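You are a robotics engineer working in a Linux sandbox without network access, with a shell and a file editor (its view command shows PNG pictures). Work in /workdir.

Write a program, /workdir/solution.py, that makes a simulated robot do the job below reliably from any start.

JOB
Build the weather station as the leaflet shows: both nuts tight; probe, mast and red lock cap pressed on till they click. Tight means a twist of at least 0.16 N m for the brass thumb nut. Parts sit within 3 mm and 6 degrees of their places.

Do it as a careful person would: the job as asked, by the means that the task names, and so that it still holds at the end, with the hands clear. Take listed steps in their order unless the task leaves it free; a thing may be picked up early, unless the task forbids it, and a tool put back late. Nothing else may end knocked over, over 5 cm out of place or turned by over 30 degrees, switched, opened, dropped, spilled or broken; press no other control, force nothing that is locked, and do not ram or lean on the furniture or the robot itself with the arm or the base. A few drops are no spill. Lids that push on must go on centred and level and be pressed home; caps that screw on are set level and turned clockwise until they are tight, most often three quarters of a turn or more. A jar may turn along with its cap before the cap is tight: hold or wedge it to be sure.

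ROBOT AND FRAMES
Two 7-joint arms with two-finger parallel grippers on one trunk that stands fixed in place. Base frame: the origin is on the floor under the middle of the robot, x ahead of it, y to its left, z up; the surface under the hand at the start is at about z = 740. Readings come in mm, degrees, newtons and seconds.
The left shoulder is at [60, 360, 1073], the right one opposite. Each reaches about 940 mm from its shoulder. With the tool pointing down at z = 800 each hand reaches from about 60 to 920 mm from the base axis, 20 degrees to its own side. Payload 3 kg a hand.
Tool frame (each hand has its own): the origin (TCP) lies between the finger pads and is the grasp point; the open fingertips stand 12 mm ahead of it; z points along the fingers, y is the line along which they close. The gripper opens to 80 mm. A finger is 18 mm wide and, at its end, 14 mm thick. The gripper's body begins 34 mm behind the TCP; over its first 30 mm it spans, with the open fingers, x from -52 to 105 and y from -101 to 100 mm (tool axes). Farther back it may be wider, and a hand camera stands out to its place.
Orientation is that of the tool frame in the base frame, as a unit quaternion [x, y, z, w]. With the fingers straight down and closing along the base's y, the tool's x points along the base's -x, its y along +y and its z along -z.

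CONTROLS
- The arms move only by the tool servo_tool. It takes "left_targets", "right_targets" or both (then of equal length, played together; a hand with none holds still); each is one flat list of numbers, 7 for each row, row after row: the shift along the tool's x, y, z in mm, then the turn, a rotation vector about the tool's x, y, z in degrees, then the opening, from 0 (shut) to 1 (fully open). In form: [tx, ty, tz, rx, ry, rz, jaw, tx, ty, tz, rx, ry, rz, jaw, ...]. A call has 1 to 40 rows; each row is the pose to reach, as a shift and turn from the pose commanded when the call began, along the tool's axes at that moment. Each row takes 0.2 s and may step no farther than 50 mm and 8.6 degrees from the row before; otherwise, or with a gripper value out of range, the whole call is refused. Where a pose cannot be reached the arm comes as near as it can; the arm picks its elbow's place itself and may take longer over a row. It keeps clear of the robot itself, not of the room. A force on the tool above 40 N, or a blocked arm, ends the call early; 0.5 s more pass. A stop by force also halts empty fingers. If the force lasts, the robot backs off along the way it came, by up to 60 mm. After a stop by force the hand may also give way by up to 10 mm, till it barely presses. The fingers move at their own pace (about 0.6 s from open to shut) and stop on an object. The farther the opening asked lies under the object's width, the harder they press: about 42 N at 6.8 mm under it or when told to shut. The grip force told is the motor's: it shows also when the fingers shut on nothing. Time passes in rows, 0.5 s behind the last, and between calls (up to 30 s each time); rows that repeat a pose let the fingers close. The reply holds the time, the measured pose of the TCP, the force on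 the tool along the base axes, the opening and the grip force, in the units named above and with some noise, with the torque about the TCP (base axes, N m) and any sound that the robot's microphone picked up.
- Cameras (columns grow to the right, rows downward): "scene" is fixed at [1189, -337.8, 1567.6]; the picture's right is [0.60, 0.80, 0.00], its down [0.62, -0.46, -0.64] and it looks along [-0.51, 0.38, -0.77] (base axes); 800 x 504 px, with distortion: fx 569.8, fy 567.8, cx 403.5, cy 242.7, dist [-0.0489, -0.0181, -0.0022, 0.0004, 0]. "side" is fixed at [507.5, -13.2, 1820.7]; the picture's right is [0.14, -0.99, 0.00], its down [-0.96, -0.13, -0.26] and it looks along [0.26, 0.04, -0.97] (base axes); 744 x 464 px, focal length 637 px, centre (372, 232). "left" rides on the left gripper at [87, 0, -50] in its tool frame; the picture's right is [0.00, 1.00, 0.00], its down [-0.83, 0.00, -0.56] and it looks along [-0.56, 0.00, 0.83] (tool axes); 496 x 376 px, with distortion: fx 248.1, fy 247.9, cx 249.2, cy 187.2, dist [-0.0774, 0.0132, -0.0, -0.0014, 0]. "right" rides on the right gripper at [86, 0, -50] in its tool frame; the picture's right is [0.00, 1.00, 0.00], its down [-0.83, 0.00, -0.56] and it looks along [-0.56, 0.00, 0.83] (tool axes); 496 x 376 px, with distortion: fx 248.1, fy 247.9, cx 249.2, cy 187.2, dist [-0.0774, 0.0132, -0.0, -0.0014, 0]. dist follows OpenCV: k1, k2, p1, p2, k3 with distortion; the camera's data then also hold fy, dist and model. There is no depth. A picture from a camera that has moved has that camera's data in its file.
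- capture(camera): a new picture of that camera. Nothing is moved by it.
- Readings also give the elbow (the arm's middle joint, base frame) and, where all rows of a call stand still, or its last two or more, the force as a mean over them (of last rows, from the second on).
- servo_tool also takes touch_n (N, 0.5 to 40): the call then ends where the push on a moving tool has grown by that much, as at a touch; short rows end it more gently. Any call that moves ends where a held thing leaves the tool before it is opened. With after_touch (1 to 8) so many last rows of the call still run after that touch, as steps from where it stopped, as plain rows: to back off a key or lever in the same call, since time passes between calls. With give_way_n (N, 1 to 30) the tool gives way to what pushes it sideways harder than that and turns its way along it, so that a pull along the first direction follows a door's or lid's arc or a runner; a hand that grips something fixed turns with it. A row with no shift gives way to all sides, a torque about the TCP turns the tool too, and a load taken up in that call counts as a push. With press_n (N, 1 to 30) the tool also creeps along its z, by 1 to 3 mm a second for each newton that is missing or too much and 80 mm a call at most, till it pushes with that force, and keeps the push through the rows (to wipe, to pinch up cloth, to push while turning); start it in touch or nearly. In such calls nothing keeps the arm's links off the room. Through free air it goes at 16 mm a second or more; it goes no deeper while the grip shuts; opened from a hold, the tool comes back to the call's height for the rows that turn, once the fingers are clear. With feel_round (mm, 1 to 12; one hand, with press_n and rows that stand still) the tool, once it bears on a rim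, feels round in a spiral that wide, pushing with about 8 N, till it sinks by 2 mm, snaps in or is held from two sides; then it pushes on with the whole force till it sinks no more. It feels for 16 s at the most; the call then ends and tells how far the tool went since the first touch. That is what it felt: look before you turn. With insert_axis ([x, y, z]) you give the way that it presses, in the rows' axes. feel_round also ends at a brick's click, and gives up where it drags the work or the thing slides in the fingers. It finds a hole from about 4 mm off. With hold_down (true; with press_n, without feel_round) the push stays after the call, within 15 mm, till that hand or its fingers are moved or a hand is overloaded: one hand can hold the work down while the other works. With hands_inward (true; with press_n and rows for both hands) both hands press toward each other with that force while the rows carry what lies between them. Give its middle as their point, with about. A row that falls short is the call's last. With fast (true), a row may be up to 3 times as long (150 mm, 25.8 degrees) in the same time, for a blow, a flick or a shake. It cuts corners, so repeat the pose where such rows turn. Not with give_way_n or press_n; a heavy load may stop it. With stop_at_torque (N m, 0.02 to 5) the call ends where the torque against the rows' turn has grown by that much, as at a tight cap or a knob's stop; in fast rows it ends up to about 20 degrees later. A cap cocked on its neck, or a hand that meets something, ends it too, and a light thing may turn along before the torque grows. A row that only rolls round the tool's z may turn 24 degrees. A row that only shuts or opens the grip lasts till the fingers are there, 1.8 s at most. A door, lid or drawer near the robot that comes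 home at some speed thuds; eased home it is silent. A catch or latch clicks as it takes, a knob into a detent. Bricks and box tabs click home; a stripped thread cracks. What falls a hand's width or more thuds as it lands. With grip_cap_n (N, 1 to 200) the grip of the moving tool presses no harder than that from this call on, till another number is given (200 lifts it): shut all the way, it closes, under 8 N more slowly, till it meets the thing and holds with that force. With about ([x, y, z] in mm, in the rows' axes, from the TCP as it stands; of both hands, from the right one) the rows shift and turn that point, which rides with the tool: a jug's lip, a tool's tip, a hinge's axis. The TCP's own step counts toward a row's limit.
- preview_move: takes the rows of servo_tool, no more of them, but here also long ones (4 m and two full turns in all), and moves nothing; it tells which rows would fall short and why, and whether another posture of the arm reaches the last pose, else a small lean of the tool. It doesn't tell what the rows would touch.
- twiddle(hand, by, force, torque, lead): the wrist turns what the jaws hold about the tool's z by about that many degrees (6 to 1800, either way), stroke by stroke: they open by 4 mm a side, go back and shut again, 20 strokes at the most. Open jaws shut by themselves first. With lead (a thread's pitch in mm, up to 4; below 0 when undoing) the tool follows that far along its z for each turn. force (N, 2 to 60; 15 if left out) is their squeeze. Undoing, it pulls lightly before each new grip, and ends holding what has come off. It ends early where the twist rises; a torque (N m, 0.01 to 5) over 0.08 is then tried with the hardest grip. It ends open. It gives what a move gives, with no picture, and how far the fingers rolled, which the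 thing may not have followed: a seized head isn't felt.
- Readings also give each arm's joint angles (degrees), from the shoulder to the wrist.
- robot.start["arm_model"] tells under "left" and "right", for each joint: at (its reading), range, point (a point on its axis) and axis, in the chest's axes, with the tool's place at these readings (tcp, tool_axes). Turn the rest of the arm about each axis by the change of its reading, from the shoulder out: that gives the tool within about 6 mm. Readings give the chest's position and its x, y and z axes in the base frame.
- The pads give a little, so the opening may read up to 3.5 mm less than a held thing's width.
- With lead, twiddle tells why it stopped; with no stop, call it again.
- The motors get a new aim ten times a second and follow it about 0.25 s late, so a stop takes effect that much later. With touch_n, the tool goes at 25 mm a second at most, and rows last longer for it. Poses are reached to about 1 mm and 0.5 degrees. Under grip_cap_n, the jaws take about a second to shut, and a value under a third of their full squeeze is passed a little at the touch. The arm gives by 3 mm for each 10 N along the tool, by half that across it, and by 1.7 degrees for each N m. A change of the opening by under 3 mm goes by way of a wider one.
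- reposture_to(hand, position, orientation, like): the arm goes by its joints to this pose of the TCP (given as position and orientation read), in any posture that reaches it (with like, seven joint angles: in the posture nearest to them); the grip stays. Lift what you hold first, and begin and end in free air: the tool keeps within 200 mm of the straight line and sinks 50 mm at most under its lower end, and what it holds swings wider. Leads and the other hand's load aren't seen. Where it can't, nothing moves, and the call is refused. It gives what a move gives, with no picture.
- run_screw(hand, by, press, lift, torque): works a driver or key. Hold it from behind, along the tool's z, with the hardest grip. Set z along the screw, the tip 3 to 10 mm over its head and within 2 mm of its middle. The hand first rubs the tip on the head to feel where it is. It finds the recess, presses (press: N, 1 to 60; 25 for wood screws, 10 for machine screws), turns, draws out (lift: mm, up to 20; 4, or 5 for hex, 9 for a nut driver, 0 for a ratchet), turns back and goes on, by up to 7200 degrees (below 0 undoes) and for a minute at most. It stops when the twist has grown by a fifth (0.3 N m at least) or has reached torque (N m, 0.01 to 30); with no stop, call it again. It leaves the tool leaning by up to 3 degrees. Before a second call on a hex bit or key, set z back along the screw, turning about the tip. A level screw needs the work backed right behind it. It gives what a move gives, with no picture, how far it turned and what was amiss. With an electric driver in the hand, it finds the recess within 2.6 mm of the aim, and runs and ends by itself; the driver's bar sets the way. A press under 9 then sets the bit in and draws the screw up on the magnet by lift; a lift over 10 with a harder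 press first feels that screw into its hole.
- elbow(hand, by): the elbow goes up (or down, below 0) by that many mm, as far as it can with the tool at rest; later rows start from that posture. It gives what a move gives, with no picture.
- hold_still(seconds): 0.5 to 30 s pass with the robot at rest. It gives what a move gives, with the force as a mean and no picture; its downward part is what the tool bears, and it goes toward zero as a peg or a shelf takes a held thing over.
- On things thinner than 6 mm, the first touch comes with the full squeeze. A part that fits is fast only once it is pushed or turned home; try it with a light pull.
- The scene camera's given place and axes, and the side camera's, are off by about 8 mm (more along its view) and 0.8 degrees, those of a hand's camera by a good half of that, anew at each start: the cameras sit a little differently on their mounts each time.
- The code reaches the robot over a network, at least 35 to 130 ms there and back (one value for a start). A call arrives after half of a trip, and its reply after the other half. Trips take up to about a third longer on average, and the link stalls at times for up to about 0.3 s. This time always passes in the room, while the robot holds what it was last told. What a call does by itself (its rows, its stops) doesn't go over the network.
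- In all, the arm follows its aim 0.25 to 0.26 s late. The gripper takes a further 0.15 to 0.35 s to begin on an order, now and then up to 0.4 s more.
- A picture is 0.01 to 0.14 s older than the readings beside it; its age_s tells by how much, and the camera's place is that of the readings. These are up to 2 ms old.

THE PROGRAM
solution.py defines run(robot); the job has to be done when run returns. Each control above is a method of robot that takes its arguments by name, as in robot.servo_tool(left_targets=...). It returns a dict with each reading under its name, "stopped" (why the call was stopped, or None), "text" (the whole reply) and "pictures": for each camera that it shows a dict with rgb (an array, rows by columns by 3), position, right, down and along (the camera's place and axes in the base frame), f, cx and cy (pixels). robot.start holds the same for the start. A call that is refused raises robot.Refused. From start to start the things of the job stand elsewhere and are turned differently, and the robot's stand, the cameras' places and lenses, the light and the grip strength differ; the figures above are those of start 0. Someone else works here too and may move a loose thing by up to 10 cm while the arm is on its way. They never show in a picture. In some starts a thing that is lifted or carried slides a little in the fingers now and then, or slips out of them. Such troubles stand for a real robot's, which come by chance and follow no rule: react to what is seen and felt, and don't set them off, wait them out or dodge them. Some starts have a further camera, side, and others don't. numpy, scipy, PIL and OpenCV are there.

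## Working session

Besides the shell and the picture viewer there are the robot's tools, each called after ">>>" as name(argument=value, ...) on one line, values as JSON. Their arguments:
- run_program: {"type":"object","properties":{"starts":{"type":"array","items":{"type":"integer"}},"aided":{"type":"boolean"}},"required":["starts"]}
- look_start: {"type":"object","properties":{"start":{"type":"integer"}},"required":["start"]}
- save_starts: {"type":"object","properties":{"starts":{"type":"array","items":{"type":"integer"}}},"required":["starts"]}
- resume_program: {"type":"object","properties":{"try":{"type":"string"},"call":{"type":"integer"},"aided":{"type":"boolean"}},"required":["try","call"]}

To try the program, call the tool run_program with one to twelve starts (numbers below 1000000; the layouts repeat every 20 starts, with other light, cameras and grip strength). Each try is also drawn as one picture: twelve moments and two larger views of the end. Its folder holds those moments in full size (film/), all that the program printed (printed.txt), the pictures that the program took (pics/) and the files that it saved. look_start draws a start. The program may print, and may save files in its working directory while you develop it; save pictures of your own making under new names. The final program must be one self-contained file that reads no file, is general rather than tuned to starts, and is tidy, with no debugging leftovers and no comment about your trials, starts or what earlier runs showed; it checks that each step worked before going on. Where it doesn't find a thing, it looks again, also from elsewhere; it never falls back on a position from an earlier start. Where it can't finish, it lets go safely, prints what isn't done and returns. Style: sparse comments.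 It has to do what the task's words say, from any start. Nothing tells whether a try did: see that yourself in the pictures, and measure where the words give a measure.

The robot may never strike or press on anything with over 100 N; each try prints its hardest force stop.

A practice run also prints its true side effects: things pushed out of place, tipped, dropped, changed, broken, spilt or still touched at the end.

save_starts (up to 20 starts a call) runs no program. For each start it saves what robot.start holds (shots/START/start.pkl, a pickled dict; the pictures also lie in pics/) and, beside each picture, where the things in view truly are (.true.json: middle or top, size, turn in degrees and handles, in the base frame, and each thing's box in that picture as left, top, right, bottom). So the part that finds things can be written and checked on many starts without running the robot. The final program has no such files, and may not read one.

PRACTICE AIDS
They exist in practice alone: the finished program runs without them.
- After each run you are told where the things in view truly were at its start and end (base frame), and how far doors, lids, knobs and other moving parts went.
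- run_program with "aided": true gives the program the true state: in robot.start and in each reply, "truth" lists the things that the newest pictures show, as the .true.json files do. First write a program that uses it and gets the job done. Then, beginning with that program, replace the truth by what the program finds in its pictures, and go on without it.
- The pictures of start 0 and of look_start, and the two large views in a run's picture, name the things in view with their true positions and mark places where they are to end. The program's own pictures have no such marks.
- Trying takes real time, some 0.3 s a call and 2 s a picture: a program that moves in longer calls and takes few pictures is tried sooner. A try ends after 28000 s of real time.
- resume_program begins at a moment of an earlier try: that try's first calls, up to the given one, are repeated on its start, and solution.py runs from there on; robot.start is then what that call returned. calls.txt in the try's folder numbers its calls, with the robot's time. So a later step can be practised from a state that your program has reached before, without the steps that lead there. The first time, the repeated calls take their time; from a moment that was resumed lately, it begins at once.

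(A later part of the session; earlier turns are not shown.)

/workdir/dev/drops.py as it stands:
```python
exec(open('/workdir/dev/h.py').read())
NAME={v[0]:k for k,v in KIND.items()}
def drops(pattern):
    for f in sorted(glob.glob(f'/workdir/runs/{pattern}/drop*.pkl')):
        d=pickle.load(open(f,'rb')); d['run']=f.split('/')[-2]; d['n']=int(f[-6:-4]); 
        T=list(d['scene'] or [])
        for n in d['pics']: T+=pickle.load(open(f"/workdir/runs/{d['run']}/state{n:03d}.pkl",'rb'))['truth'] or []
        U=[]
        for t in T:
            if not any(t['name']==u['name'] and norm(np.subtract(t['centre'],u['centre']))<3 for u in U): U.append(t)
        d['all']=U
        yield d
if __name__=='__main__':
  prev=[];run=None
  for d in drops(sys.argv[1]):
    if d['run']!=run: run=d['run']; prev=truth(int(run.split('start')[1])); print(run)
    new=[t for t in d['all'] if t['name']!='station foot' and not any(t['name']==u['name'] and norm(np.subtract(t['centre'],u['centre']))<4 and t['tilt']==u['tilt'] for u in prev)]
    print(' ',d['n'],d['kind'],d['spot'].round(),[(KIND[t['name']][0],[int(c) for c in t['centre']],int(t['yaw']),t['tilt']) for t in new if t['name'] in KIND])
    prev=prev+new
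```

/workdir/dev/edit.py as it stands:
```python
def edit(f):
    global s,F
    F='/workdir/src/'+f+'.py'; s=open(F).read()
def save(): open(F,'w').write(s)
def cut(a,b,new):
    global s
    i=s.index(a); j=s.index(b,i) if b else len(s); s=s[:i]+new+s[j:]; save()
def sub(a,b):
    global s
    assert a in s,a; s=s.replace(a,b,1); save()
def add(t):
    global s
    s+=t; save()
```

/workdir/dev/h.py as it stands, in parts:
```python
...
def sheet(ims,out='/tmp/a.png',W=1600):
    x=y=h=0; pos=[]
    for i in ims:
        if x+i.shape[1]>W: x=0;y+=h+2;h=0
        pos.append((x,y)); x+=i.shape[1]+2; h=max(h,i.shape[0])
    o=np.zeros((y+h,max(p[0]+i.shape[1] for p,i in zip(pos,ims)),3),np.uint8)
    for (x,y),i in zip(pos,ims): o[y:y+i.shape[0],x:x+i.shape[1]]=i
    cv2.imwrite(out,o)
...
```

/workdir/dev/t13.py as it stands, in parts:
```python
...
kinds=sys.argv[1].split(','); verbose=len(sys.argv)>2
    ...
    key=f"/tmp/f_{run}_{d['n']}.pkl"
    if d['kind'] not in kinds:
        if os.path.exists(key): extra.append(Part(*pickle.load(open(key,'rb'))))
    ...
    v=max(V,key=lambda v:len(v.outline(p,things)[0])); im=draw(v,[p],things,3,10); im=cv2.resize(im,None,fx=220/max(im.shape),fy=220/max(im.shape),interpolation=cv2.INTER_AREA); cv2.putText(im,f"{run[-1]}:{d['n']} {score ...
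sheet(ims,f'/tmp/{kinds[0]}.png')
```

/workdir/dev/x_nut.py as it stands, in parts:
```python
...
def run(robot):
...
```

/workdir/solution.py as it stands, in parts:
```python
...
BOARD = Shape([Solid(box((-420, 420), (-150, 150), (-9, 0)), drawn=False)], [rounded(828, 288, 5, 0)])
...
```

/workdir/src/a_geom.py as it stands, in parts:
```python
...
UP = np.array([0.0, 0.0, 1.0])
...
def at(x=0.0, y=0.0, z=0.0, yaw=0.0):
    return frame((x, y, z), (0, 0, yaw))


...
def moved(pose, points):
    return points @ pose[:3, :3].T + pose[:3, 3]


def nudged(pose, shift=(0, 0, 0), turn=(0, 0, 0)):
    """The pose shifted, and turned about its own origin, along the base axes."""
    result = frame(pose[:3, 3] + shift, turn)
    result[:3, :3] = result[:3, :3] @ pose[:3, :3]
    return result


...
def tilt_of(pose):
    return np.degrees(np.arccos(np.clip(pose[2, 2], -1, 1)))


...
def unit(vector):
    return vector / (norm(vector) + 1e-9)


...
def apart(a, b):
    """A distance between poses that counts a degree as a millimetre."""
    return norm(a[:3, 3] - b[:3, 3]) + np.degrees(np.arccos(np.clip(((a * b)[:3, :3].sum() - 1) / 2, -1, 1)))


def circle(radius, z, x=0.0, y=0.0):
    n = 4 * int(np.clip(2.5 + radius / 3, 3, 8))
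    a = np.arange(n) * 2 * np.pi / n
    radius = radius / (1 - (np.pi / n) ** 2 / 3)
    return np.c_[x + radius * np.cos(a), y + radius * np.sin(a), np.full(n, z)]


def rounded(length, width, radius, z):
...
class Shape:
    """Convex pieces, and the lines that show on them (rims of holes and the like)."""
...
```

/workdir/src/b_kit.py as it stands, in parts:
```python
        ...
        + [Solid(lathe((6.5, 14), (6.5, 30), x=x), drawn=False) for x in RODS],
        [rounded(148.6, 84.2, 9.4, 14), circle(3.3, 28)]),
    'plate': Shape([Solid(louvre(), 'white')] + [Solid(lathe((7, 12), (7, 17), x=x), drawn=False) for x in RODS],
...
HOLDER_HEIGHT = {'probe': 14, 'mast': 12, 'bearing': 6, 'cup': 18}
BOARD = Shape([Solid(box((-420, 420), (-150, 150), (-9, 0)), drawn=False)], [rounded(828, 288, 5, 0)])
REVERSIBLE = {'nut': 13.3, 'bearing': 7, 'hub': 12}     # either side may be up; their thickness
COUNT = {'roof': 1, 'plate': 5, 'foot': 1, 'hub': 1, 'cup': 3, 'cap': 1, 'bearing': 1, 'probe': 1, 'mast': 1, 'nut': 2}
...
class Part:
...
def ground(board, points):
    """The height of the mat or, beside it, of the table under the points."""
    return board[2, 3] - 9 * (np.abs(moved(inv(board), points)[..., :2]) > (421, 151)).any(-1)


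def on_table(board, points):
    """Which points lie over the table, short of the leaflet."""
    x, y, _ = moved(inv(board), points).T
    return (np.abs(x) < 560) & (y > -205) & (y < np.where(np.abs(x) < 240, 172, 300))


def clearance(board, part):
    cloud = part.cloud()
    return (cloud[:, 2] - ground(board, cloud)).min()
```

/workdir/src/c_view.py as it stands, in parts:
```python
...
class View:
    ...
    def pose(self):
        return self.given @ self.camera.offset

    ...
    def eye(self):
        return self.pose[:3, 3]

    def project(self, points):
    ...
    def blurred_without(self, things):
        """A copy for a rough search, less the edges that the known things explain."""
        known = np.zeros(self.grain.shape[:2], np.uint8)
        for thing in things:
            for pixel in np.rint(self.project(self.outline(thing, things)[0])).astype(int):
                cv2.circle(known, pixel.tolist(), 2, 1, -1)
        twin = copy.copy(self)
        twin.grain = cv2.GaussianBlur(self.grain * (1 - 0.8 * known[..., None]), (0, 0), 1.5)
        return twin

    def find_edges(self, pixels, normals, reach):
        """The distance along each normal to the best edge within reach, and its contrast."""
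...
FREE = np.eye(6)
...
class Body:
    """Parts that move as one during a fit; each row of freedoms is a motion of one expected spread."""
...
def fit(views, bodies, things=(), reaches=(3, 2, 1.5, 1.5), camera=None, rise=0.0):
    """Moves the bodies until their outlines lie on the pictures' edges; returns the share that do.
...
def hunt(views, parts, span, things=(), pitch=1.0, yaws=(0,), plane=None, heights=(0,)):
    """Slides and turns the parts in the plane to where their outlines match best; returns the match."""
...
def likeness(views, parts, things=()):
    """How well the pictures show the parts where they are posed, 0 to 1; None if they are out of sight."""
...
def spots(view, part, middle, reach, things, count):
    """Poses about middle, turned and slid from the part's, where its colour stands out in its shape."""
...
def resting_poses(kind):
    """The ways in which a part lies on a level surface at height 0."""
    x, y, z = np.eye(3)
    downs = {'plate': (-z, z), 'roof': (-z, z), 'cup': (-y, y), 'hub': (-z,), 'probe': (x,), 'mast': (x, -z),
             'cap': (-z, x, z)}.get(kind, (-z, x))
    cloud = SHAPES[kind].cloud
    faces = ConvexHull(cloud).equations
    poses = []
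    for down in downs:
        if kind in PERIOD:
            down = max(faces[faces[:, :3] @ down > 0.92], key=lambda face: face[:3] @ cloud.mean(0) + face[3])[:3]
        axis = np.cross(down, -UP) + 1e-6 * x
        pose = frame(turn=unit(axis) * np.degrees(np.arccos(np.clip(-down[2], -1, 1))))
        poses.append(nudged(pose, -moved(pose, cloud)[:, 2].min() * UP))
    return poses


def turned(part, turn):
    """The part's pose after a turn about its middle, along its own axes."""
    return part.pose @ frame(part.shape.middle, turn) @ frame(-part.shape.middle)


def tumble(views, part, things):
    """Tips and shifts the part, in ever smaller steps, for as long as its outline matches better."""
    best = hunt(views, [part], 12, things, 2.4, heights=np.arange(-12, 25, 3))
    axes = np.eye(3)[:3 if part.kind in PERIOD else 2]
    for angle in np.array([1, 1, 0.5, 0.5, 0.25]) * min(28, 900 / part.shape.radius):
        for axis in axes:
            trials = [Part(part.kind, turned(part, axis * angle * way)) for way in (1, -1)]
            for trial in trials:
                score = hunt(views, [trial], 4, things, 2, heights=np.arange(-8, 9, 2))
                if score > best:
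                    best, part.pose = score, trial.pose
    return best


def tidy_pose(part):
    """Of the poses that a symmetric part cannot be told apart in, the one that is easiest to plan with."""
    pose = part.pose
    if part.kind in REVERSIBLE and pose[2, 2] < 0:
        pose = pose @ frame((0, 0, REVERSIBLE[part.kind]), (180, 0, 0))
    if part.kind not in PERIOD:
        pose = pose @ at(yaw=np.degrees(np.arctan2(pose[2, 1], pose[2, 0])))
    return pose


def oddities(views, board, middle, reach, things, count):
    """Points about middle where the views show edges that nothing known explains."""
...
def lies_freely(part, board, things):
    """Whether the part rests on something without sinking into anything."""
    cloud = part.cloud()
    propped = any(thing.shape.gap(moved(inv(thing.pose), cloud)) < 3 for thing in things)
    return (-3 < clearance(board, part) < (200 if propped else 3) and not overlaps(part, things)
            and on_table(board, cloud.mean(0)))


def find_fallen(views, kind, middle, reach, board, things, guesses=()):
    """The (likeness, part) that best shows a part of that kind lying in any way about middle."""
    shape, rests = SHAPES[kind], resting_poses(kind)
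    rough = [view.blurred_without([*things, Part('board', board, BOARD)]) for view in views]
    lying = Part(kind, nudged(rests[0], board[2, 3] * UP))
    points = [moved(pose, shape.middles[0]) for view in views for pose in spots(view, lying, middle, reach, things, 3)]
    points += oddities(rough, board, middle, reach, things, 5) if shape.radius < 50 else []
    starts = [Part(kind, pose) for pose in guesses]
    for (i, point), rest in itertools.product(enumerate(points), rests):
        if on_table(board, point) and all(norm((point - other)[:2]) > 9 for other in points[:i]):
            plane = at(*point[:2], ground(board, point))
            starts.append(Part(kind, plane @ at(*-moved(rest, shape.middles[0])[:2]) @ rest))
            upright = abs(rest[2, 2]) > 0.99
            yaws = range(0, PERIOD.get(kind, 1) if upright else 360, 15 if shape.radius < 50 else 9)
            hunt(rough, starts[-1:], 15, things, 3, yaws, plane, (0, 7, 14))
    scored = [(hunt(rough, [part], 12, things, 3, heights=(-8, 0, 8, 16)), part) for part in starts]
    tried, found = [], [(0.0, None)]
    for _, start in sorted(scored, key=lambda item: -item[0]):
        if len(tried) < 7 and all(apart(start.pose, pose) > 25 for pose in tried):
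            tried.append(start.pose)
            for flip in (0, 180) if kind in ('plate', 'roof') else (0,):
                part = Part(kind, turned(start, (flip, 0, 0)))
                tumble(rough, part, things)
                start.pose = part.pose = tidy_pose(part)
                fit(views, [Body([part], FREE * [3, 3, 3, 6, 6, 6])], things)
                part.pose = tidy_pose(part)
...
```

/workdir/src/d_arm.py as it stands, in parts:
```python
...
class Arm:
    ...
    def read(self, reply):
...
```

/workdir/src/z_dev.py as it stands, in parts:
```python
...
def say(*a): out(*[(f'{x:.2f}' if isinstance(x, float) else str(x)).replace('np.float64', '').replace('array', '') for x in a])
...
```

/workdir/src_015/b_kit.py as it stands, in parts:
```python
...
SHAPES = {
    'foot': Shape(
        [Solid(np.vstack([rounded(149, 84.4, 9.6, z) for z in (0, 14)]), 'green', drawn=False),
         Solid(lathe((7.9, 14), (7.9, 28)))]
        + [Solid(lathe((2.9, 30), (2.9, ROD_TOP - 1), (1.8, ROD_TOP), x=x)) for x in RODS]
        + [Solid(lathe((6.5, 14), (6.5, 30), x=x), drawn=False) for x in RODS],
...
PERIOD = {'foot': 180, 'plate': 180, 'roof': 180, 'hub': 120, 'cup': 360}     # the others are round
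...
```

```bash
cd /workdir; cat > /tmp/e.py <<'EOF'
exec(open('dev/edit.py').read())
edit('b_kit')
sub("(y < np.where(np.abs(x) < 240, 172, 300))","(y < 180)")
edit('c_view')
sub("""    tried, found = [], [(0.0, None)]
""","""    say('    points', [p[:2].round().tolist() for p in points], '\\n    starts', [(round(float(s), 2), moved(p.pose, shape.middle).round().tolist()) for s, p in sorted(scored, key=lambda item: -item[0])[:5]])  # DEV
    tried, found = [], [(0.0, None)]
""")
EOF
python3 /tmp/e.py; cd dev; python3 - <<'EOF'
s=open('t13.py').read()
s=s.replace("if d['kind'] not in kinds:","if d['kind'] not in kinds and f\"{run[-1]}:{d['n']}\" not in kinds:")
s=s.replace("sheet(ims,f'/tmp/{kinds[0]}.png')","if ims: sheet(ims,'/tmp/a.png')")
open('t13.py','w').write(s)
EOF
(timeout 570 python3 -u t13.py 3:0,3:5,0:5 v > /tmp/o1.txt 2>&1 &  timeout 570 python3 -u t13.py 4:7,7:7,9:6,9:7 v > /tmp/o2.txt 2>&1; wait); cat /tmp/o1.txt /tmp/o2.txt | sed 's/array//; s/truth//; s/\.0\b//g' | cut -c1-260
```

```text
    points [[820, -102], [823, -65], [831, -137], [823, -108], [825, -70], [831, -142], [823, -98], [825, -57], [833, -135], [819, -104], [591, -100], [711, 60], [583, -68], [711, 96]] 
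    starts [(0.35, [743, 43, 758]), (0.22, [741, 102, 758]), (0.21, [837, -95, 748]), (0.21, [834, -120, 758]), (0.1, [737, 58, 748])]
    try 0 [741.  45. 763.] 78 1.40 False
    try 0 [741. 100. 760.] 82 -0.50 False
    try 0.29 [838. -95. 747.] 87 -9.40 False
    try 0.35 [ 842. -115.  746.] 99 -29.80 False
    try 0.38 [729.  31. 746.] 68 -14.30 False
    try 0.35 [739.  55. 748.] 117 -11.40 False
    try 0 [814. -98. 741.] 44 -28.60 False
017_start3 0 cup NONE
    points [[762, -54], [666, -102], [760, -50], [660, -94], [762, -54], [664, -108], [822, -100], [586, -88], [586, -116], [710, 4], [922, 48]] 
    starts [(0.31, [719, -14, 753]), (0.25, [713, -8, 752]), (0.24, [759, -51, 753]), (0.23, [828, -103, 753]), (0.22, [831, -109, 752])]
    try 0 [718. -13. 752.] 72 -8.40 False
    try 0 [713.  -7. 748.] 72 -12.80 False
    try 0.38 [760. -52. 752.] 2 -0.90 True
    try 0.42 [ 828. -102.  756.] 23 -0.70 True
    try 0.36 [ 830. -105.  753.] 65 -7.10 False
    try 0.30 [663. -99. 753.] 34 -5.00 False
    try 0 [937.  48. 763.] 84 11.80 False
3 5 bearing 0.42 [ 828. -102.  756.] 23 low -0.7 |  (([-68.,  50.,  -4.]), 180) 8.2
    points [[672, -121], [774, -47], [768, -41], [670, -130], [668, -112], [718, 47], [714, 87], [714, 19], [926, 47], [926, 75]] 
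    starts [(0.3, [717, 19, 760]), (0.29, [717, 60, 760]), (0.27, [718, 47, 760]), (0.26, [938, 87, 758]), (0.26, [723, 99, 744])]
    try 0 [719.  22. 747.] 68 -13.90 False
    try 0 [719.  66. 748.] 68 -12.30 False
    try 0 [939.  89. 759.] 82 7.60 False
    try 0 [719.  96. 748.] 68 -12.00 False
    try 0 [722.  52. 756.] 32 -1.80 False
    try 0.19 [ 667. -108.  752.] 85 -8.00 False
    try 0 [942.  89. 757.] 78 6.00 False
018_start0 5 bearing NONE
    points [[672, 0], [728, -80], [702, 60], [670, -1], [596, -157], [698, 45], [672, 2], [704, 60], [562, 98], [708, -10], [592, -114], [712, 18], [588, 94], [660, 2]] 
    starts [(0.33, [723, -22, 755]), (0.27, [669, 0, 755]), (0.26, [669, -1, 755]), (0.24, [587, -139, 743]), (0.24, [589, -114, 751])]
    try 0 [724. -23. 755.] 5 -0.50 False
    try 0.37 [668.  -0. 752.] 16 -5.60 False
    try 0.43 [ 590. -135.  741.] 73 -16.70 False
    try 0.37 [ 589. -120.  743.] 73 -8.80 False
    try 0.35 [669.  -0. 752.] 2 -3.20 False
    try 0.26 [669.  -1. 751.] 19 -7.70 False
    try 0.28 [556. 103. 727.] 85 -23.90 False
018_start4 7 nut NONE
    points [[799, 107], [760, -84], [896, 137], [791, 123], [896, 56], [898, 17], [760, -81], [799, 96], [661, 1], [928, 4], [712, -12], [792, -96], [712, 72], [928, -24]] 
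    starts [(0.25, [718, -2, 757]), (0.18, [928, 8, 756]), (0.17, [929, -1, 756]), (0.16, [949, -13, 740]), (0.15, [920, 78, 756])]
    try 0 [718.  -1. 751.] 92 -6.80 False
    try 0 [934.  -7. 752.] 84 3.00 False
    try 0 [937.  -7. 749.] 92 0.40 False
    try 0 [934.  -3. 751.] 92 2.80 False
    try 0 [922.  80. 755.] 86 5.90 False
    try 0 [906.  91. 768.] 86 13.10 False
    try 0 [795.  87. 757.] 50 -11.10 False
018_start7 7 probe NONE
    points [[800, -42], [734, -149], [817, -45], [794, -5], [789, -25], [838, -85], [800, -55], [789, -43], [915, -164], [707, -19], [711, 29], [779, -47], [711, 65], [711, 93]] 
    starts [(0.31, [717, 48, 758]), (0.31, [717, 63, 758]), (0.27, [717, 56, 758]), (0.22, [936, -159, 741]), (0.22, [716, 12, 758])]
    try 0.45 [718.  48. 752.] 93 -6.10 False
    try 0.20 [717.  43. 764.] 90 5.90 False
    try 0.37 [ 935. -155.  743.] 87 -7.30 False
    try 0.29 [717.  14. 751.] 113 -15.20 False
    try 0.37 [790. -42. 790.] 0 1.30 True
    try 0.12 [756. -35. 757.] 68 -11.70 False
    try 0.18 [760. -39. 755.] 67 -13.80 False
9 6 mast 0.37 [790. -42. 790.] 0 low 1.3 |  (([ 0., -0., -1.]), 0) 15.8
    points [[812, 66], [662, 7], [759, -84], [806, 80], [794, 92], [974, 64], [812, 59], [759, -81], [796, 59], [815, 64], [707, -20], [711, 8], [923, 44], [775, -48]] 
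    starts [(0.25, [716, -5, 756]), (0.14, [914, 40, 761]), (0.13, [756, -35, 756]), (0.12, [766, -84, 748]), (0.12, [714, 4, 770])]
    try 0 [717.  -1. 751.] 84 -7.60 False
    try 0 [914.  43. 762.] 90 14.20 False
    try 0 [755. -36. 757.] 85 -0.70 False
    try 0 [766. -85. 750.] 87 -7.70 False
    try 0 [716.   1. 760.] 106 -3.00 False
    try 0 [787.  70. 768.] 91 11.60 True
    try 0.36 [797.  73. 753.] 50 -14.90 False
018_start9 7 probe NONE
```

```bash
cd /workdir; cat > /tmp/e.py <<'EOF'
exec(open('dev/edit.py').read())
edit('b_kit')
sub("[rounded(828, 288, 5, 0)])","[rounded(828, 288, 5, 0)])\nBOARD_RIM = Shape(BOARD.solids, [rounded(828, 288, 5, 0), rounded(840, 300, 9, 0), rounded(840, 300, 9, -9)])")
sub("[rounded(148.6, 84.2, 9.4, 14), circle(3.3, 28)]),","[rounded(148.6, 84.2, 9.4, 14), circle(3.3, 28)]),")
edit('c_view')
sub("""                cv2.circle(known, pixel.tolist(), 2, 1, -1)
""","""                cv2.circle(known, pixel.tolist(), 2, 1, -1)
            for solid in thing.shape.solids:
                points = moved(thing.pose, solid.cloud)
                if solid.colour and ((points - self.eye) @ self.pose[:3, 2]).min() > 15:
                    cv2.polylines(known, [cv2.convexHull(np.rint(self.project(points)).astype(np.int32))], True, 1, 5)
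""")
sub("(1 - 0.8 * known[..., None])","(1 - 0.9 * known[..., None])")
sub("'cap': (-z, x, z)}","'cap': (-z, x, z), 'nut': (-z, x, unit(x - z))}")
cut("def tumble(", "def tidy_pose", '''def tumble(views, part, board, things):
    """Tips and shifts the part, in ever smaller steps, for as long as its outline matches better."""
    def settle(trial, span, pitch):
        rise = -clearance(board, trial)
        heights = np.arange(max(rise - 1, -2 * span), max(rise, 0) + 2 * span, pitch)
        return hunt(views, [trial], span, things, pitch, heights=heights)

    best = settle(part, 12, 2.4)
    axes = np.eye(3)[:3 if part.kind in PERIOD else 2]
    for angle in np.array([1, 1, 0.5, 0.5, 0.25]) * min(28, 900 / part.shape.radius):
        for axis in axes:
            for trial in [Part(part.kind, turned(part, axis * angle * way)) for way in (1, -1)]:
                score = settle(trial, 4, 2)
                if score > best:
                    best, part.pose = score, trial.pose


''')
cut("def find_fallen(", None, '''def rough_poses(views, rough, kind, middle, reach, board, things):
    """Yields resting poses of the kind, fitted loosely to whatever stands out about middle."""
    shape, rests = SHAPES[kind], resting_poses(kind)
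    lying = Part(kind, nudged(rests[0], board[2, 3] * UP))
    points = [moved(pose, shape.middles[0]) for view in views for pose in spots(view, lying, middle, reach, things, 3)]
    points += oddities(rough, board, middle, reach, things, 5) if shape.radius < 50 else []
    for (i, point), rest in itertools.product(enumerate(points), rests):
        if on_table(board, point) and all(norm((point - other)[:2]) > 9 for other in points[:i]):
            plane = at(*point[:2], ground(board, point))
            for quarter in range(0, PERIOD.get(kind, 1) if abs(rest[2, 2]) > 0.99 else 360, 90):
                part = Part(kind, plane @ at(*-moved(rest, shape.middles[0])[:2]) @ rest)
                yaws = range(quarter, quarter + 90, 15 if shape.radius < 50 else 9)
                hunt(rough, [part], 12, things, 3, yaws, plane, (0, 7, 14))
                yield part.pose


def find_fallen(views, kind, middle, reach, board, things, guesses=()):
    """The (likeness, part) that best shows a part of that kind lying in any way about middle."""
    rough = [view.blurred_without([*things, Part('board', board, BOARD_RIM)]) for view in views]
    starts = [Part(kind, pose) for pose in [*guesses, *rough_poses(views, rough, kind, middle, reach, board, things)]]
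    scored = [(hunt(rough, [part], 3, things, 1.5, (-5, 0, 5), at(*moved(part.pose, part.shape.middles[0])), (0, 3, 6)), part)
              for part in starts]
    say('    starts', len(starts), [(round(float(s), 2), moved(p.pose, p.shape.middle).round().tolist()) for s, p in sorted(scored, key=lambda item: -item[0])[:5]])  # DEV
    tried, found = [], [(0.0, None)]
    for _, start in sorted(scored, key=lambda item: -item[0]):
        if len(tried) < 8 and all(apart(start.pose, pose) > 25 for pose in tried) and likeness(views, [start], things):
            tried.append(start.pose)
            for flip in (0, 180) if kind in ('plate', 'roof') else (0,):
                part = Part(kind, turned(start, (flip, 0, 0)))
                tumble(rough, part, board, things)
                start.pose = part.pose = tidy_pose(part)
                fit(views, [Body([part], FREE * [3, 3, 3, 6, 6, 6])], things)
                part.pose = tidy_pose(part)
                if lies_freely(part, board, things):
                    found.append((likeness(views, [part], things) or 0.0, part))
                say('    try', round(likeness(views, [part], things) or 0, 2), moved(part.pose, part.shape.middle).round(), round(tilt_of(part.pose)), round(clearance(board, part), 1), found[-1][1] is part)  # DEV
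    return max(found, key=lambda item: item[0])
''')
EOF
python3 /tmp/e.py; cd dev
(timeout 570 python3 -u t13.py cup,bearing > /tmp/o1.txt 2>&1 &  timeout 570 python3 -u t13.py probe,mast,nut > /tmp/o2.txt 2>&1; wait); cat /tmp/o1.txt /tmp/o2.txt | sed 's/array//; s/truth//'
```

```text
3 0 cup 0.43 [824. -88. 757.] 90 low -0.9 |  (([ 0., -0.,  1.]), 90) 19.2
3 1 cup 0.46 [ 903. -263.  755.] 72 low -0.4 |  (([ 0., -0.,  1.]), 71) 15.9
3 2 cup 0.4 [ 737. -354.  754.] 77 low -0.1 |  (([0., 0., 0.]), 77) 14.5
3 5 bearing 0.39 [760. -52. 752.] 2 low -0.8 |  (([ 0., -0., -0.]), 180) 7.2
0 0 cup 0.34 [ 809. -274.  756.] 92 low -0.6 |  (([-0.,  1., -0.]), 90) 23.5
018_start0 1 cup NONE
0 2 cup 0.36 [ 724. -291.  755.] 88 low -1.0 |  (([-0.,  0.,  1.]), 90) 26.5
0 5 bearing 0.15 [ 667. -101.  764.] 81 low 3.7 |  (([99., 58., -4.]), 130) 9.8
4 0 cup 0.38 [ 814. -280.  757.] 89 low -1.1 |  (([-0.,  0.,  1.]), 90) 21.3
4 1 cup 0.46 [ 918. -368.  747.] 90 low -0.4 |  (([-0., -0.,  0.]), 90) 19.8
4 2 cup 0.08 [ 555. -142.  760.] 84 low -2.2 |  (([ 259., -138.,   -2.]), 90) 16.2
7 0 cup 0.11 [798. -40. 762.] 90 low -0.9 |  (([18., 22., -4.]), 90) 18.7
018_start7 1 cup NONE
7 2 cup 0.37 [ 757. -296.  757.] 91 low 0.0 |  (([ 0.,  0., -1.]), 90) 23.1
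018_start7 5 bearing NONE
9 0 cup 0.37 [ 803. -323.  756.] 90 low -0.3 |  (([ 1., -0., -0.]), 90) 26.4
9 1 cup 0.4 [ 709. -253.  757.] 92 low -0.8 |  (([0., 0., 1.]), 90) 22.2
9 2 cup 0.35 [ 920. -203.  753.] 72 low -0.5 |  (([-1., -1.,  0.]), 71) 21.1
9 5 bearing 0.35 [757. -27. 767.] 32 low 9.1 |  (([ 0.,  0., -1.]), 0) 6.7
3 6 mast 0.42 [804. -71. 760.] 87 low 0.2 |  (([0., 0., 0.]), 86) 13.3
3 7 probe 0.47 [854.  -4. 757.] 91 low -0.3 |  (([-0.,  0.,  0.]), 91) 7.5
3 8 nut 0.61 [682.  70. 755.] 2 low -1.0 |  (([-0., -0., -0.]), 0) 12.3
3 9 nut 0.6 [663.  14. 755.] 2 low -0.8 |  (([ 0., -0., -0.]), 0) 12.7
0 6 mast 0.38 [803. -77. 758.] 90 low 0.6 |  (([-1.,  1., -0.]), 90) 7.7
0 7 probe 0.44 [815. -16. 757.] 92 low -0.4 |  (([-0., -1.,  0.]), 91) 9.7
0 8 nut 0.61 [670.  73. 755.] 3 low -1.0 |  (([-1.,  0., -0.]), 0) 12.8
0 9 nut 0.63 [670.   3. 755.] 1 low -0.4 |  (([ 0., -0., -0.]), 0) 16.1
4 5 mast 0.17 [ 926. -121.  751.] 95 low 1.5 |  (([-86., -29.,  40.]), 0) 13.2
4 6 nut 0.56 [693.  50. 755.] 2 low -0.8 |  (([-1., -0.,  0.]), 0) 18.2
4 7 nut 0.37 [668.   1. 755.] 13 low -2.1 |  (([ 1., -0.,  4.]), 44) 17.1
7 6 mast 0.39 [ 791. -125.  758.] 90 low 0.3 |  (([ 1.,  0., -0.]), 90) 11.0
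018_start7 7 probe NONE
7 8 nut 0.6 [666.  73. 755.] 1 low -1.0 |  (([-0.,  0.,  0.]), 0) 13.5
7 9 nut 0.6 [682.  19. 755.] 4 low -1.3 |  (([-0.,  0., -0.]), 0) 13.3
9 6 mast 0.38 [790. -42. 790.] 0 low 1.4 |  (([ 0., -0., -1.]), 0) 14.5
9 7 probe 0.5 [813.  59. 763.] 63 low -0.2 |  (([ 1., -0., -0.]), 64) 8.5
```

```bash
cd /workdir; wc -l src/*.py; cat build.py; cat src/a_geom.py
```

```text
  186 src/a_geom.py
  130 src/b_kit.py
  468 src/c_view.py
  142 src/d_arm.py
  139 src/e_plan.py
  382 src/f_job.py
   32 src/z_dev.py
 1479 total
import glob,sys,re
final=len(sys.argv)>1 and sys.argv[1]=='final'
s=''
for f in sorted(glob.glob('/workdir/src/*.py')):
    if final and 'z_dev' in f: continue
    s+=open(f).read()
if final: s=''.join(l for l in s.splitlines(True) if not l.rstrip().endswith('# DEV')).rstrip()+'\n'
compile(s,'solution.py','exec')
open('/workdir/solution.py','w').write(s); print(len(s.splitlines()),'lines')
"""Builds the weather station: probe, louvre plates, roof, nuts, mast, bearing, hub, cups and cap.

The hand cameras are calibrated on the kit itself, and parts are found by fitting their outlines
to the pictures. Lengths are in mm, angles in degrees, poses are 4x4 matrices.
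"""
import collections
import copy
import functools
import itertools

import cv2
import numpy as np
from numpy.linalg import inv, norm
from scipy.optimize import least_squares
from scipy.spatial import ConvexHull
from scipy.spatial.transform import Rotation

UP = np.array([0.0, 0.0, 1.0])


class Trouble(Exception):
    """A step did not work out."""


# ---------------------------------------------------------------- geometry

def frame(shift=(0, 0, 0), turn=(0, 0, 0)):
    pose = np.eye(4)
    pose[:3, :3] = Rotation.from_rotvec(turn, degrees=True).as_matrix()
    pose[:3, 3] = shift
    return pose


def at(x=0.0, y=0.0, z=0.0, yaw=0.0):
    return frame((x, y, z), (0, 0, yaw))


def tool_pose(position, yaw=0.0, lean=0.0):
    """Fingers down, then leant towards the heading yaw; the camera trails behind."""
    return at(*position, yaw) @ frame(turn=(0, 180 - lean, 0))


def moved(pose, points):
    return points @ pose[:3, :3].T + pose[:3, 3]


def nudged(pose, shift=(0, 0, 0), turn=(0, 0, 0)):
    """The pose shifted, and turned about its own origin, along the base axes."""
    result = frame(pose[:3, 3] + shift, turn)
    result[:3, :3] = result[:3, :3] @ pose[:3, :3]
    return result


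def turn_of(pose):
    return Rotation.from_matrix(pose[:3, :3]).as_rotvec(degrees=True)


def yaw_of(pose):
    return np.degrees(np.arctan2(pose[1, 0] - pose[0, 1], pose[0, 0] + pose[1, 1]))


def tilt_of(pose):
    return np.degrees(np.arccos(np.clip(pose[2, 2], -1, 1)))


def wrap(angle, period=360.0):
    return (angle + period / 2) % period - period / 2


def unit(vector):
    return vector / (norm(vector) + 1e-9)


def across(vector, axis):
    return vector - axis * (vector @ axis)


def apart(a, b):
    """A distance between poses that counts a degree as a millimetre."""
    return norm(a[:3, 3] - b[:3, 3]) + np.degrees(np.arccos(np.clip(((a * b)[:3, :3].sum() - 1) / 2, -1, 1)))


def circle(radius, z, x=0.0, y=0.0):
    n = 4 * int(np.clip(2.5 + radius / 3, 3, 8))
    a = np.arange(n) * 2 * np.pi / n
    radius = radius / (1 - (np.pi / n) ** 2 / 3)
    return np.c_[x + radius * np.cos(a), y + radius * np.sin(a), np.full(n, z)]


def rounded(length, width, radius, z):
    ring = circle(radius, z)
    signs = [(1, 1), (-1, 1), (-1, -1), (1, -1)]
    quarter = len(ring) // 4
    return np.vstack([np.roll(ring, -i * quarter, 0)[:quarter + 1]
                      + [sx * (length / 2 - radius), sy * (width / 2 - radius), 0]
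                      for i, (sx, sy) in enumerate(signs)])


def lathe(*profile, x=0.0):
    return np.vstack([circle(radius, z, x) for radius, z in profile])


def box(xs, ys, zs):
    return np.stack(np.meshgrid(xs, ys, zs, indexing='ij'), -1).reshape(-1, 3).astype(float)


def along(a, b, pitch=2.5):
    """Samples of the segment from a to b: point, direction and the length each stands for."""
    length = norm(b - a)
    n = int(np.ceil(length / pitch))
    return [[*(a + (b - a) * (i + 0.5) / n), *((b - a) / length), length / n] for i in range(n)]


class Solid:
    """A convex piece, with samples of its edges and its skin."""

    def __init__(self, points, colour=None, drawn=True):
        hull = ConvexHull(points)
        normals = hull.equations[:, :3]
        self.colour = colour
        self.planes = np.unique(hull.equations.round(5), axis=0)
        self.middle = (points.min(0) + points.max(0)) / 2
        self.radius = norm(points - self.middle, axis=1).max()
        self.edges = np.array([
            [*sample, *normals[i], *normals[j]]
            for i, corners in enumerate(hull.simplices) for k, j in enumerate(hull.neighbors[i])
            if drawn and j > i and normals[i] @ normals[j] < 0.9999
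            for sample in along(*points[np.delete(corners, k)])]).reshape(-1, 13)
        a, b, c = points[hull.simplices].transpose(1, 0, 2)
        area = np.cumsum(norm(np.cross(b - a, c - a), axis=1)) / 2
        count = np.arange(int(area[-1] / 9) + 8) + 0.5
        face = np.searchsorted(area, count / len(count) * area[-1])
        u, v = np.sqrt(count * 0.7549 % 1)[:, None], (count * 0.5698 % 1)[:, None]
        self.skin = a[face] * (1 - u) + b[face] * u * (1 - v) + c[face] * u * v
        self.normals = normals[face]
        self.cloud = np.vstack([self.skin, points[hull.vertices]])

    def gap(self, points):
        return (points @ self.planes[:, :3].T + self.planes[:, 3]).max(1)

    def hides(self, points, eye, margin):
        start = points @ self.planes[:, :3].T + self.planes[:, 3] - margin
        rate = self.planes[:, :3] @ eye + self.planes[:, 3] - margin - start
        rate[np.abs(rate) < 1e-9] = 1e-9
        cut = -start / rate
        return np.where(rate < 0, cut, 0).max(1).clip(0) < np.where(rate > 0, cut, 1).min(1).clip(None, 1)


class Shape:
    """Convex pieces, and the lines that show on them (rims of holes and the like)."""

    def __init__(self, solids, marks=(), creased=False):
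        self.solids = solids
        self.cloud = np.vstack([s.cloud for s in solids])
        self.middle = (self.cloud.min(0) + self.cloud.max(0)) / 2
        self.radius = norm(self.cloud - self.middle, axis=1).max()
        self.middles = np.array([s.middle for s in solids])
        self.radii = np.array([s.radius for s in solids])
        self.edges = np.vstack([s.edges for s in solids])
        self.creases = creased & (np.abs((self.edges[:, 7:10] * self.edges[:, 10:]).sum(1)) < 0.01)
        self.marks = np.array([sample for loop in marks for a, b in zip(loop, np.roll(loop, -1, 0))
                               for sample in along(a, b)]).reshape(-1, 7)

    def outline(self, eye):
        sight = eye - self.edges[:, :3]
        one, other = ((sight * self.edges[:, i:i + 3]).sum(1) > 0 for i in (7, 10))
        return np.vstack([self.edges[(one != other) | (one & self.creases), :7], self.marks])

    def hides(self, points, eye, margin):
        hidden = np.zeros(len(points), bool)
        sight = points - eye
        towards = self.middles - eye
        aside = (towards ** 2).sum(1) - (sight @ towards.T) ** 2 / (sight ** 2).sum(1)[:, None]
        for solid, near in zip(self.solids, (aside < (self.radii + 2) ** 2).T):
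            if near.any():
                hidden[near] |= solid.hides(points[near], eye, margin)
        return hidden

    def gap(self, points):
        least = 30.0
        for solid in self.solids:
            near = points[norm(points - solid.middle, axis=1) < solid.radius + least]
            if len(near):
                least = min(least, solid.gap(near).min())
        return least
```

```bash
cd /workdir; cat src/b_kit.py
```

```text
# ---------------------------------------------------------------- the kit and the hand

SPAN = 42.0         # rods, either side of the foot's middle
ROD_TOP = 139.0
SOCKET_RADIUS = 17.8
RODS = (-SPAN, SPAN)
THIRDS = (0, 120, -120)
BOWL = frame((46.5, -6.1, 7), (-90, 0, 0))


def cup_bowl():
    return moved(BOWL, lathe(*[(17.8 * np.cos(a), 17.8 * np.sin(a)) for a in np.radians([0, 18, 36, 54, 72, 86])]))


def hub_socket(angle):
    square = np.array([(1, 1, 0), (-1, 1, 0), (-1, -1, 0), (1, -1, 0)]) * 4.05
    return moved(at(yaw=angle) @ at(SOCKET_RADIUS, 0, 12), square)


def louvre():
    return np.vstack([rounded(129.6, 57.8, 28.8, 0), rounded(129.6, 57.8, 28.8, 7.5), rounded(119, 47, 23.4, 12)])


SHAPES = {
    'foot': Shape(
        [Solid(np.vstack([rounded(149, 84.4, 9.6, z) for z in (0, 14)]), 'green', drawn=False),
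         Solid(lathe((7.9, 14), (7.9, 28)))]
        + [Solid(lathe((2.9, 30), (2.9, ROD_TOP - 1), (1.8, ROD_TOP), x=x)) for x in RODS]
        + [Solid(lathe((6.5, 14), (6.5, 30), x=x), drawn=False) for x in RODS],
        [rounded(148.6, 84.2, 9.4, 14), circle(3.3, 28)]),
    'plate': Shape([Solid(louvre(), 'white')] + [Solid(lathe((7, 12), (7, 17), x=x), drawn=False) for x in RODS],
                   [circle(12.8, z) for z in (0, 12)] + [circle(3.7, z, x) for x in RODS for z in (0, 17)]),
    'roof': Shape([Solid(louvre(), 'teal')],
                  [circle(radius, z, x) for radius, x in ((5.1, 0), (3.6, -SPAN), (3.6, SPAN)) for z in (0, 12)]),
    'nut': Shape([Solid(lathe((11.1, 0), (11.1, 13.3)), 'brass')], [circle(11.05, 13.3), circle(3.85, 13.3)]),
    'probe': Shape([Solid(lathe((7.5, 19.6), (7.5, 39.7), (4.9, 44)), 'brass'),
                    Solid(lathe((7.6, 0), (7.6, 19.6)), 'black'),
                    Solid(lathe((1.75, -12), (1.75, 0)))]),
    'mast': Shape([Solid(lathe((8.8, 0), (8.8, 40)), 'steel'),
                   Solid(lathe((3.6, 40), (3.6, 61.7))),
                   Solid(lathe((2.3, 61.7), (2.3, 69), (1.7, 70))),
                   Solid(lathe((4.5, -10), (4.5, 0)))]),
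    'bearing': Shape([Solid(lathe((11, 0), (11, 7)), 'seal')], [circle(radius, 7) for radius in (4, 5.8, 9.34)]),
    'hub': Shape([Solid(lathe((25.7, 0), (25.7, 12)), 'orange')], [circle(4, 12)] + [hub_socket(a) for a in THIRDS]),
    'cup': Shape([Solid(cup_bowl(), 'black'),
                  Solid(box((-5.8, 5.8), (-5.8, 5.8), (0, 14)), 'black'),
                  Solid(box((5.8, 30), (-2.6, 2.6), (4.8, 9.4)), 'black'),
                  Solid(box((-3.65, 3.65), (-3.65, 3.65), (-10, 0)), 'black')],
                 [moved(BOWL, circle(16.1, 0))], creased=True),
    'cap': Shape([Solid(lathe((7.55, 0), (7.55, 19.6), (5.2, 24)), 'red')]),
}

HOLDERS = {
    'probe': Shape([Solid(lathe((11, -14), (11, 0)), 'wood')]),
    'mast': Shape([Solid(lathe((12.9, -12), (12.9, 0)), 'wood')]),
    'bearing': Shape([Solid(box((-5.5, 5.5), (-16, 16), (-6, 0)), 'wood')]),
    'cup': Shape([Solid(box((-9.1, 9.1), (-9.1, 9.1), (-18, 0)), 'wood')]),
}

HOLDER_HEIGHT = {'probe': 14, 'mast': 12, 'bearing': 6, 'cup': 18}
BOARD = Shape([Solid(box((-420, 420), (-150, 150), (-9, 0)), drawn=False)], [rounded(828, 288, 5, 0)])
BOARD_RIM = Shape(BOARD.solids, [rounded(828, 288, 5, 0), rounded(840, 300, 9, 0), rounded(840, 300, 9, -9)])
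REVERSIBLE = {'nut': 13.3, 'bearing': 7, 'hub': 12}     # either side may be up; their thickness
COUNT = {'roof': 1, 'plate': 5, 'foot': 1, 'hub': 1, 'cup': 3, 'cap': 1, 'bearing': 1, 'probe': 1, 'mast': 1, 'nut': 2}
PERIOD = {'foot': 180, 'plate': 180, 'roof': 180, 'hub': 120, 'cup': 360}     # the others are round

# Each colour is a measure of log(red / green), log(green / blue) and log brightness, taken
# relative to the mat, with the least value that a part of that colour shows.
COLOURS = {
    'white': (lambda a, b, v: v - 2 * np.maximum(b - 0.15, 0) - 2 * np.abs(a - 0.05), -0.9),
    'teal': (lambda a, b, v: -a, 0.3),
    'green': (lambda a, b, v: 4 * np.maximum(0.2 - np.abs(a + 0.2), 0), 0.1),
    'brass': (lambda a, b, v: b - 2 * np.maximum(a - 0.45, 0) + 2 * np.maximum(v - 0.5, 0), 0.25),
    'seal': (lambda a, b, v: a - b, 0.08),
    'red': (lambda a, b, v: a - b, 0.4),
    'orange': (lambda a, b, v: a + b / 2, 0.4),
    'black': (lambda a, b, v: -v, 0.2),
    'steel': (lambda a, b, v: 2 * np.minimum(a, 0.2) + np.minimum(-v, 0.5) - np.maximum(b - 0.4, 0), -0.6),
    'wood': (lambda a, b, v: a + b, 0.2),
}

FINGER = Shape([Solid(box((-9, 9), (0, 14), (-6, 12)), drawn=False),
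                Solid(np.vstack([box((-9, 9), (9, 15.5), (-6,)), box((-10.5, 10.5), (18, 26.5), (-23, -36))]),
                      drawn=False)])
PALM = Shape([Solid(np.vstack([box((-20, 20), (-101, 101), (-34,)), box((-27, 27), (-103, 103), (-67,)),
                               box((-32, 32), (-103, 103), (-105,))]), drawn=False),
              Solid(box((-52, -20), (-17, 17), (-45, -80)), drawn=False),
              Solid(box((72, 105), (-15, 15), (-34, -66)), drawn=False),
              Solid(np.vstack([box((25, 35), (-8, 8), (-78, -92)), box((80, 95), (-8, 8), (-55, -68))]), drawn=False),
              Solid(lathe((50, -100), (55, -260)), drawn=False)])


def finger_poses(tool, opening):
    return [tool @ at(0, opening / 2), tool @ at(0, -opening / 2, 0, 180)]


class Part:
    def __init__(self, kind, pose, shape=None):
        self.kind = kind
        self.pose = pose
        self.shape = shape or SHAPES[kind]

    @property
    def position(self):
        return self.pose[:3, 3]

    def cloud(self):
        return moved(self.pose, self.shape.cloud)


def holder_of(part):
    return Part('holder', at(*part.position, yaw_of(part.pose)), HOLDERS[part.kind])



def ground(board, points):
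    """The height of the mat or, beside it, of the table under the points."""
    return board[2, 3] - 9 * (np.abs(moved(inv(board), points)[..., :2]) > (421, 151)).any(-1)


def on_table(board, points):
    """Which points lie over the table, short of the leaflet."""
    x, y, _ = moved(inv(board), points).T
    return (np.abs(x) < 560) & (y > -205) & (y < 180)


def clearance(board, part):
    cloud = part.cloud()
    return (cloud[:, 2] - ground(board, cloud)).min()
```

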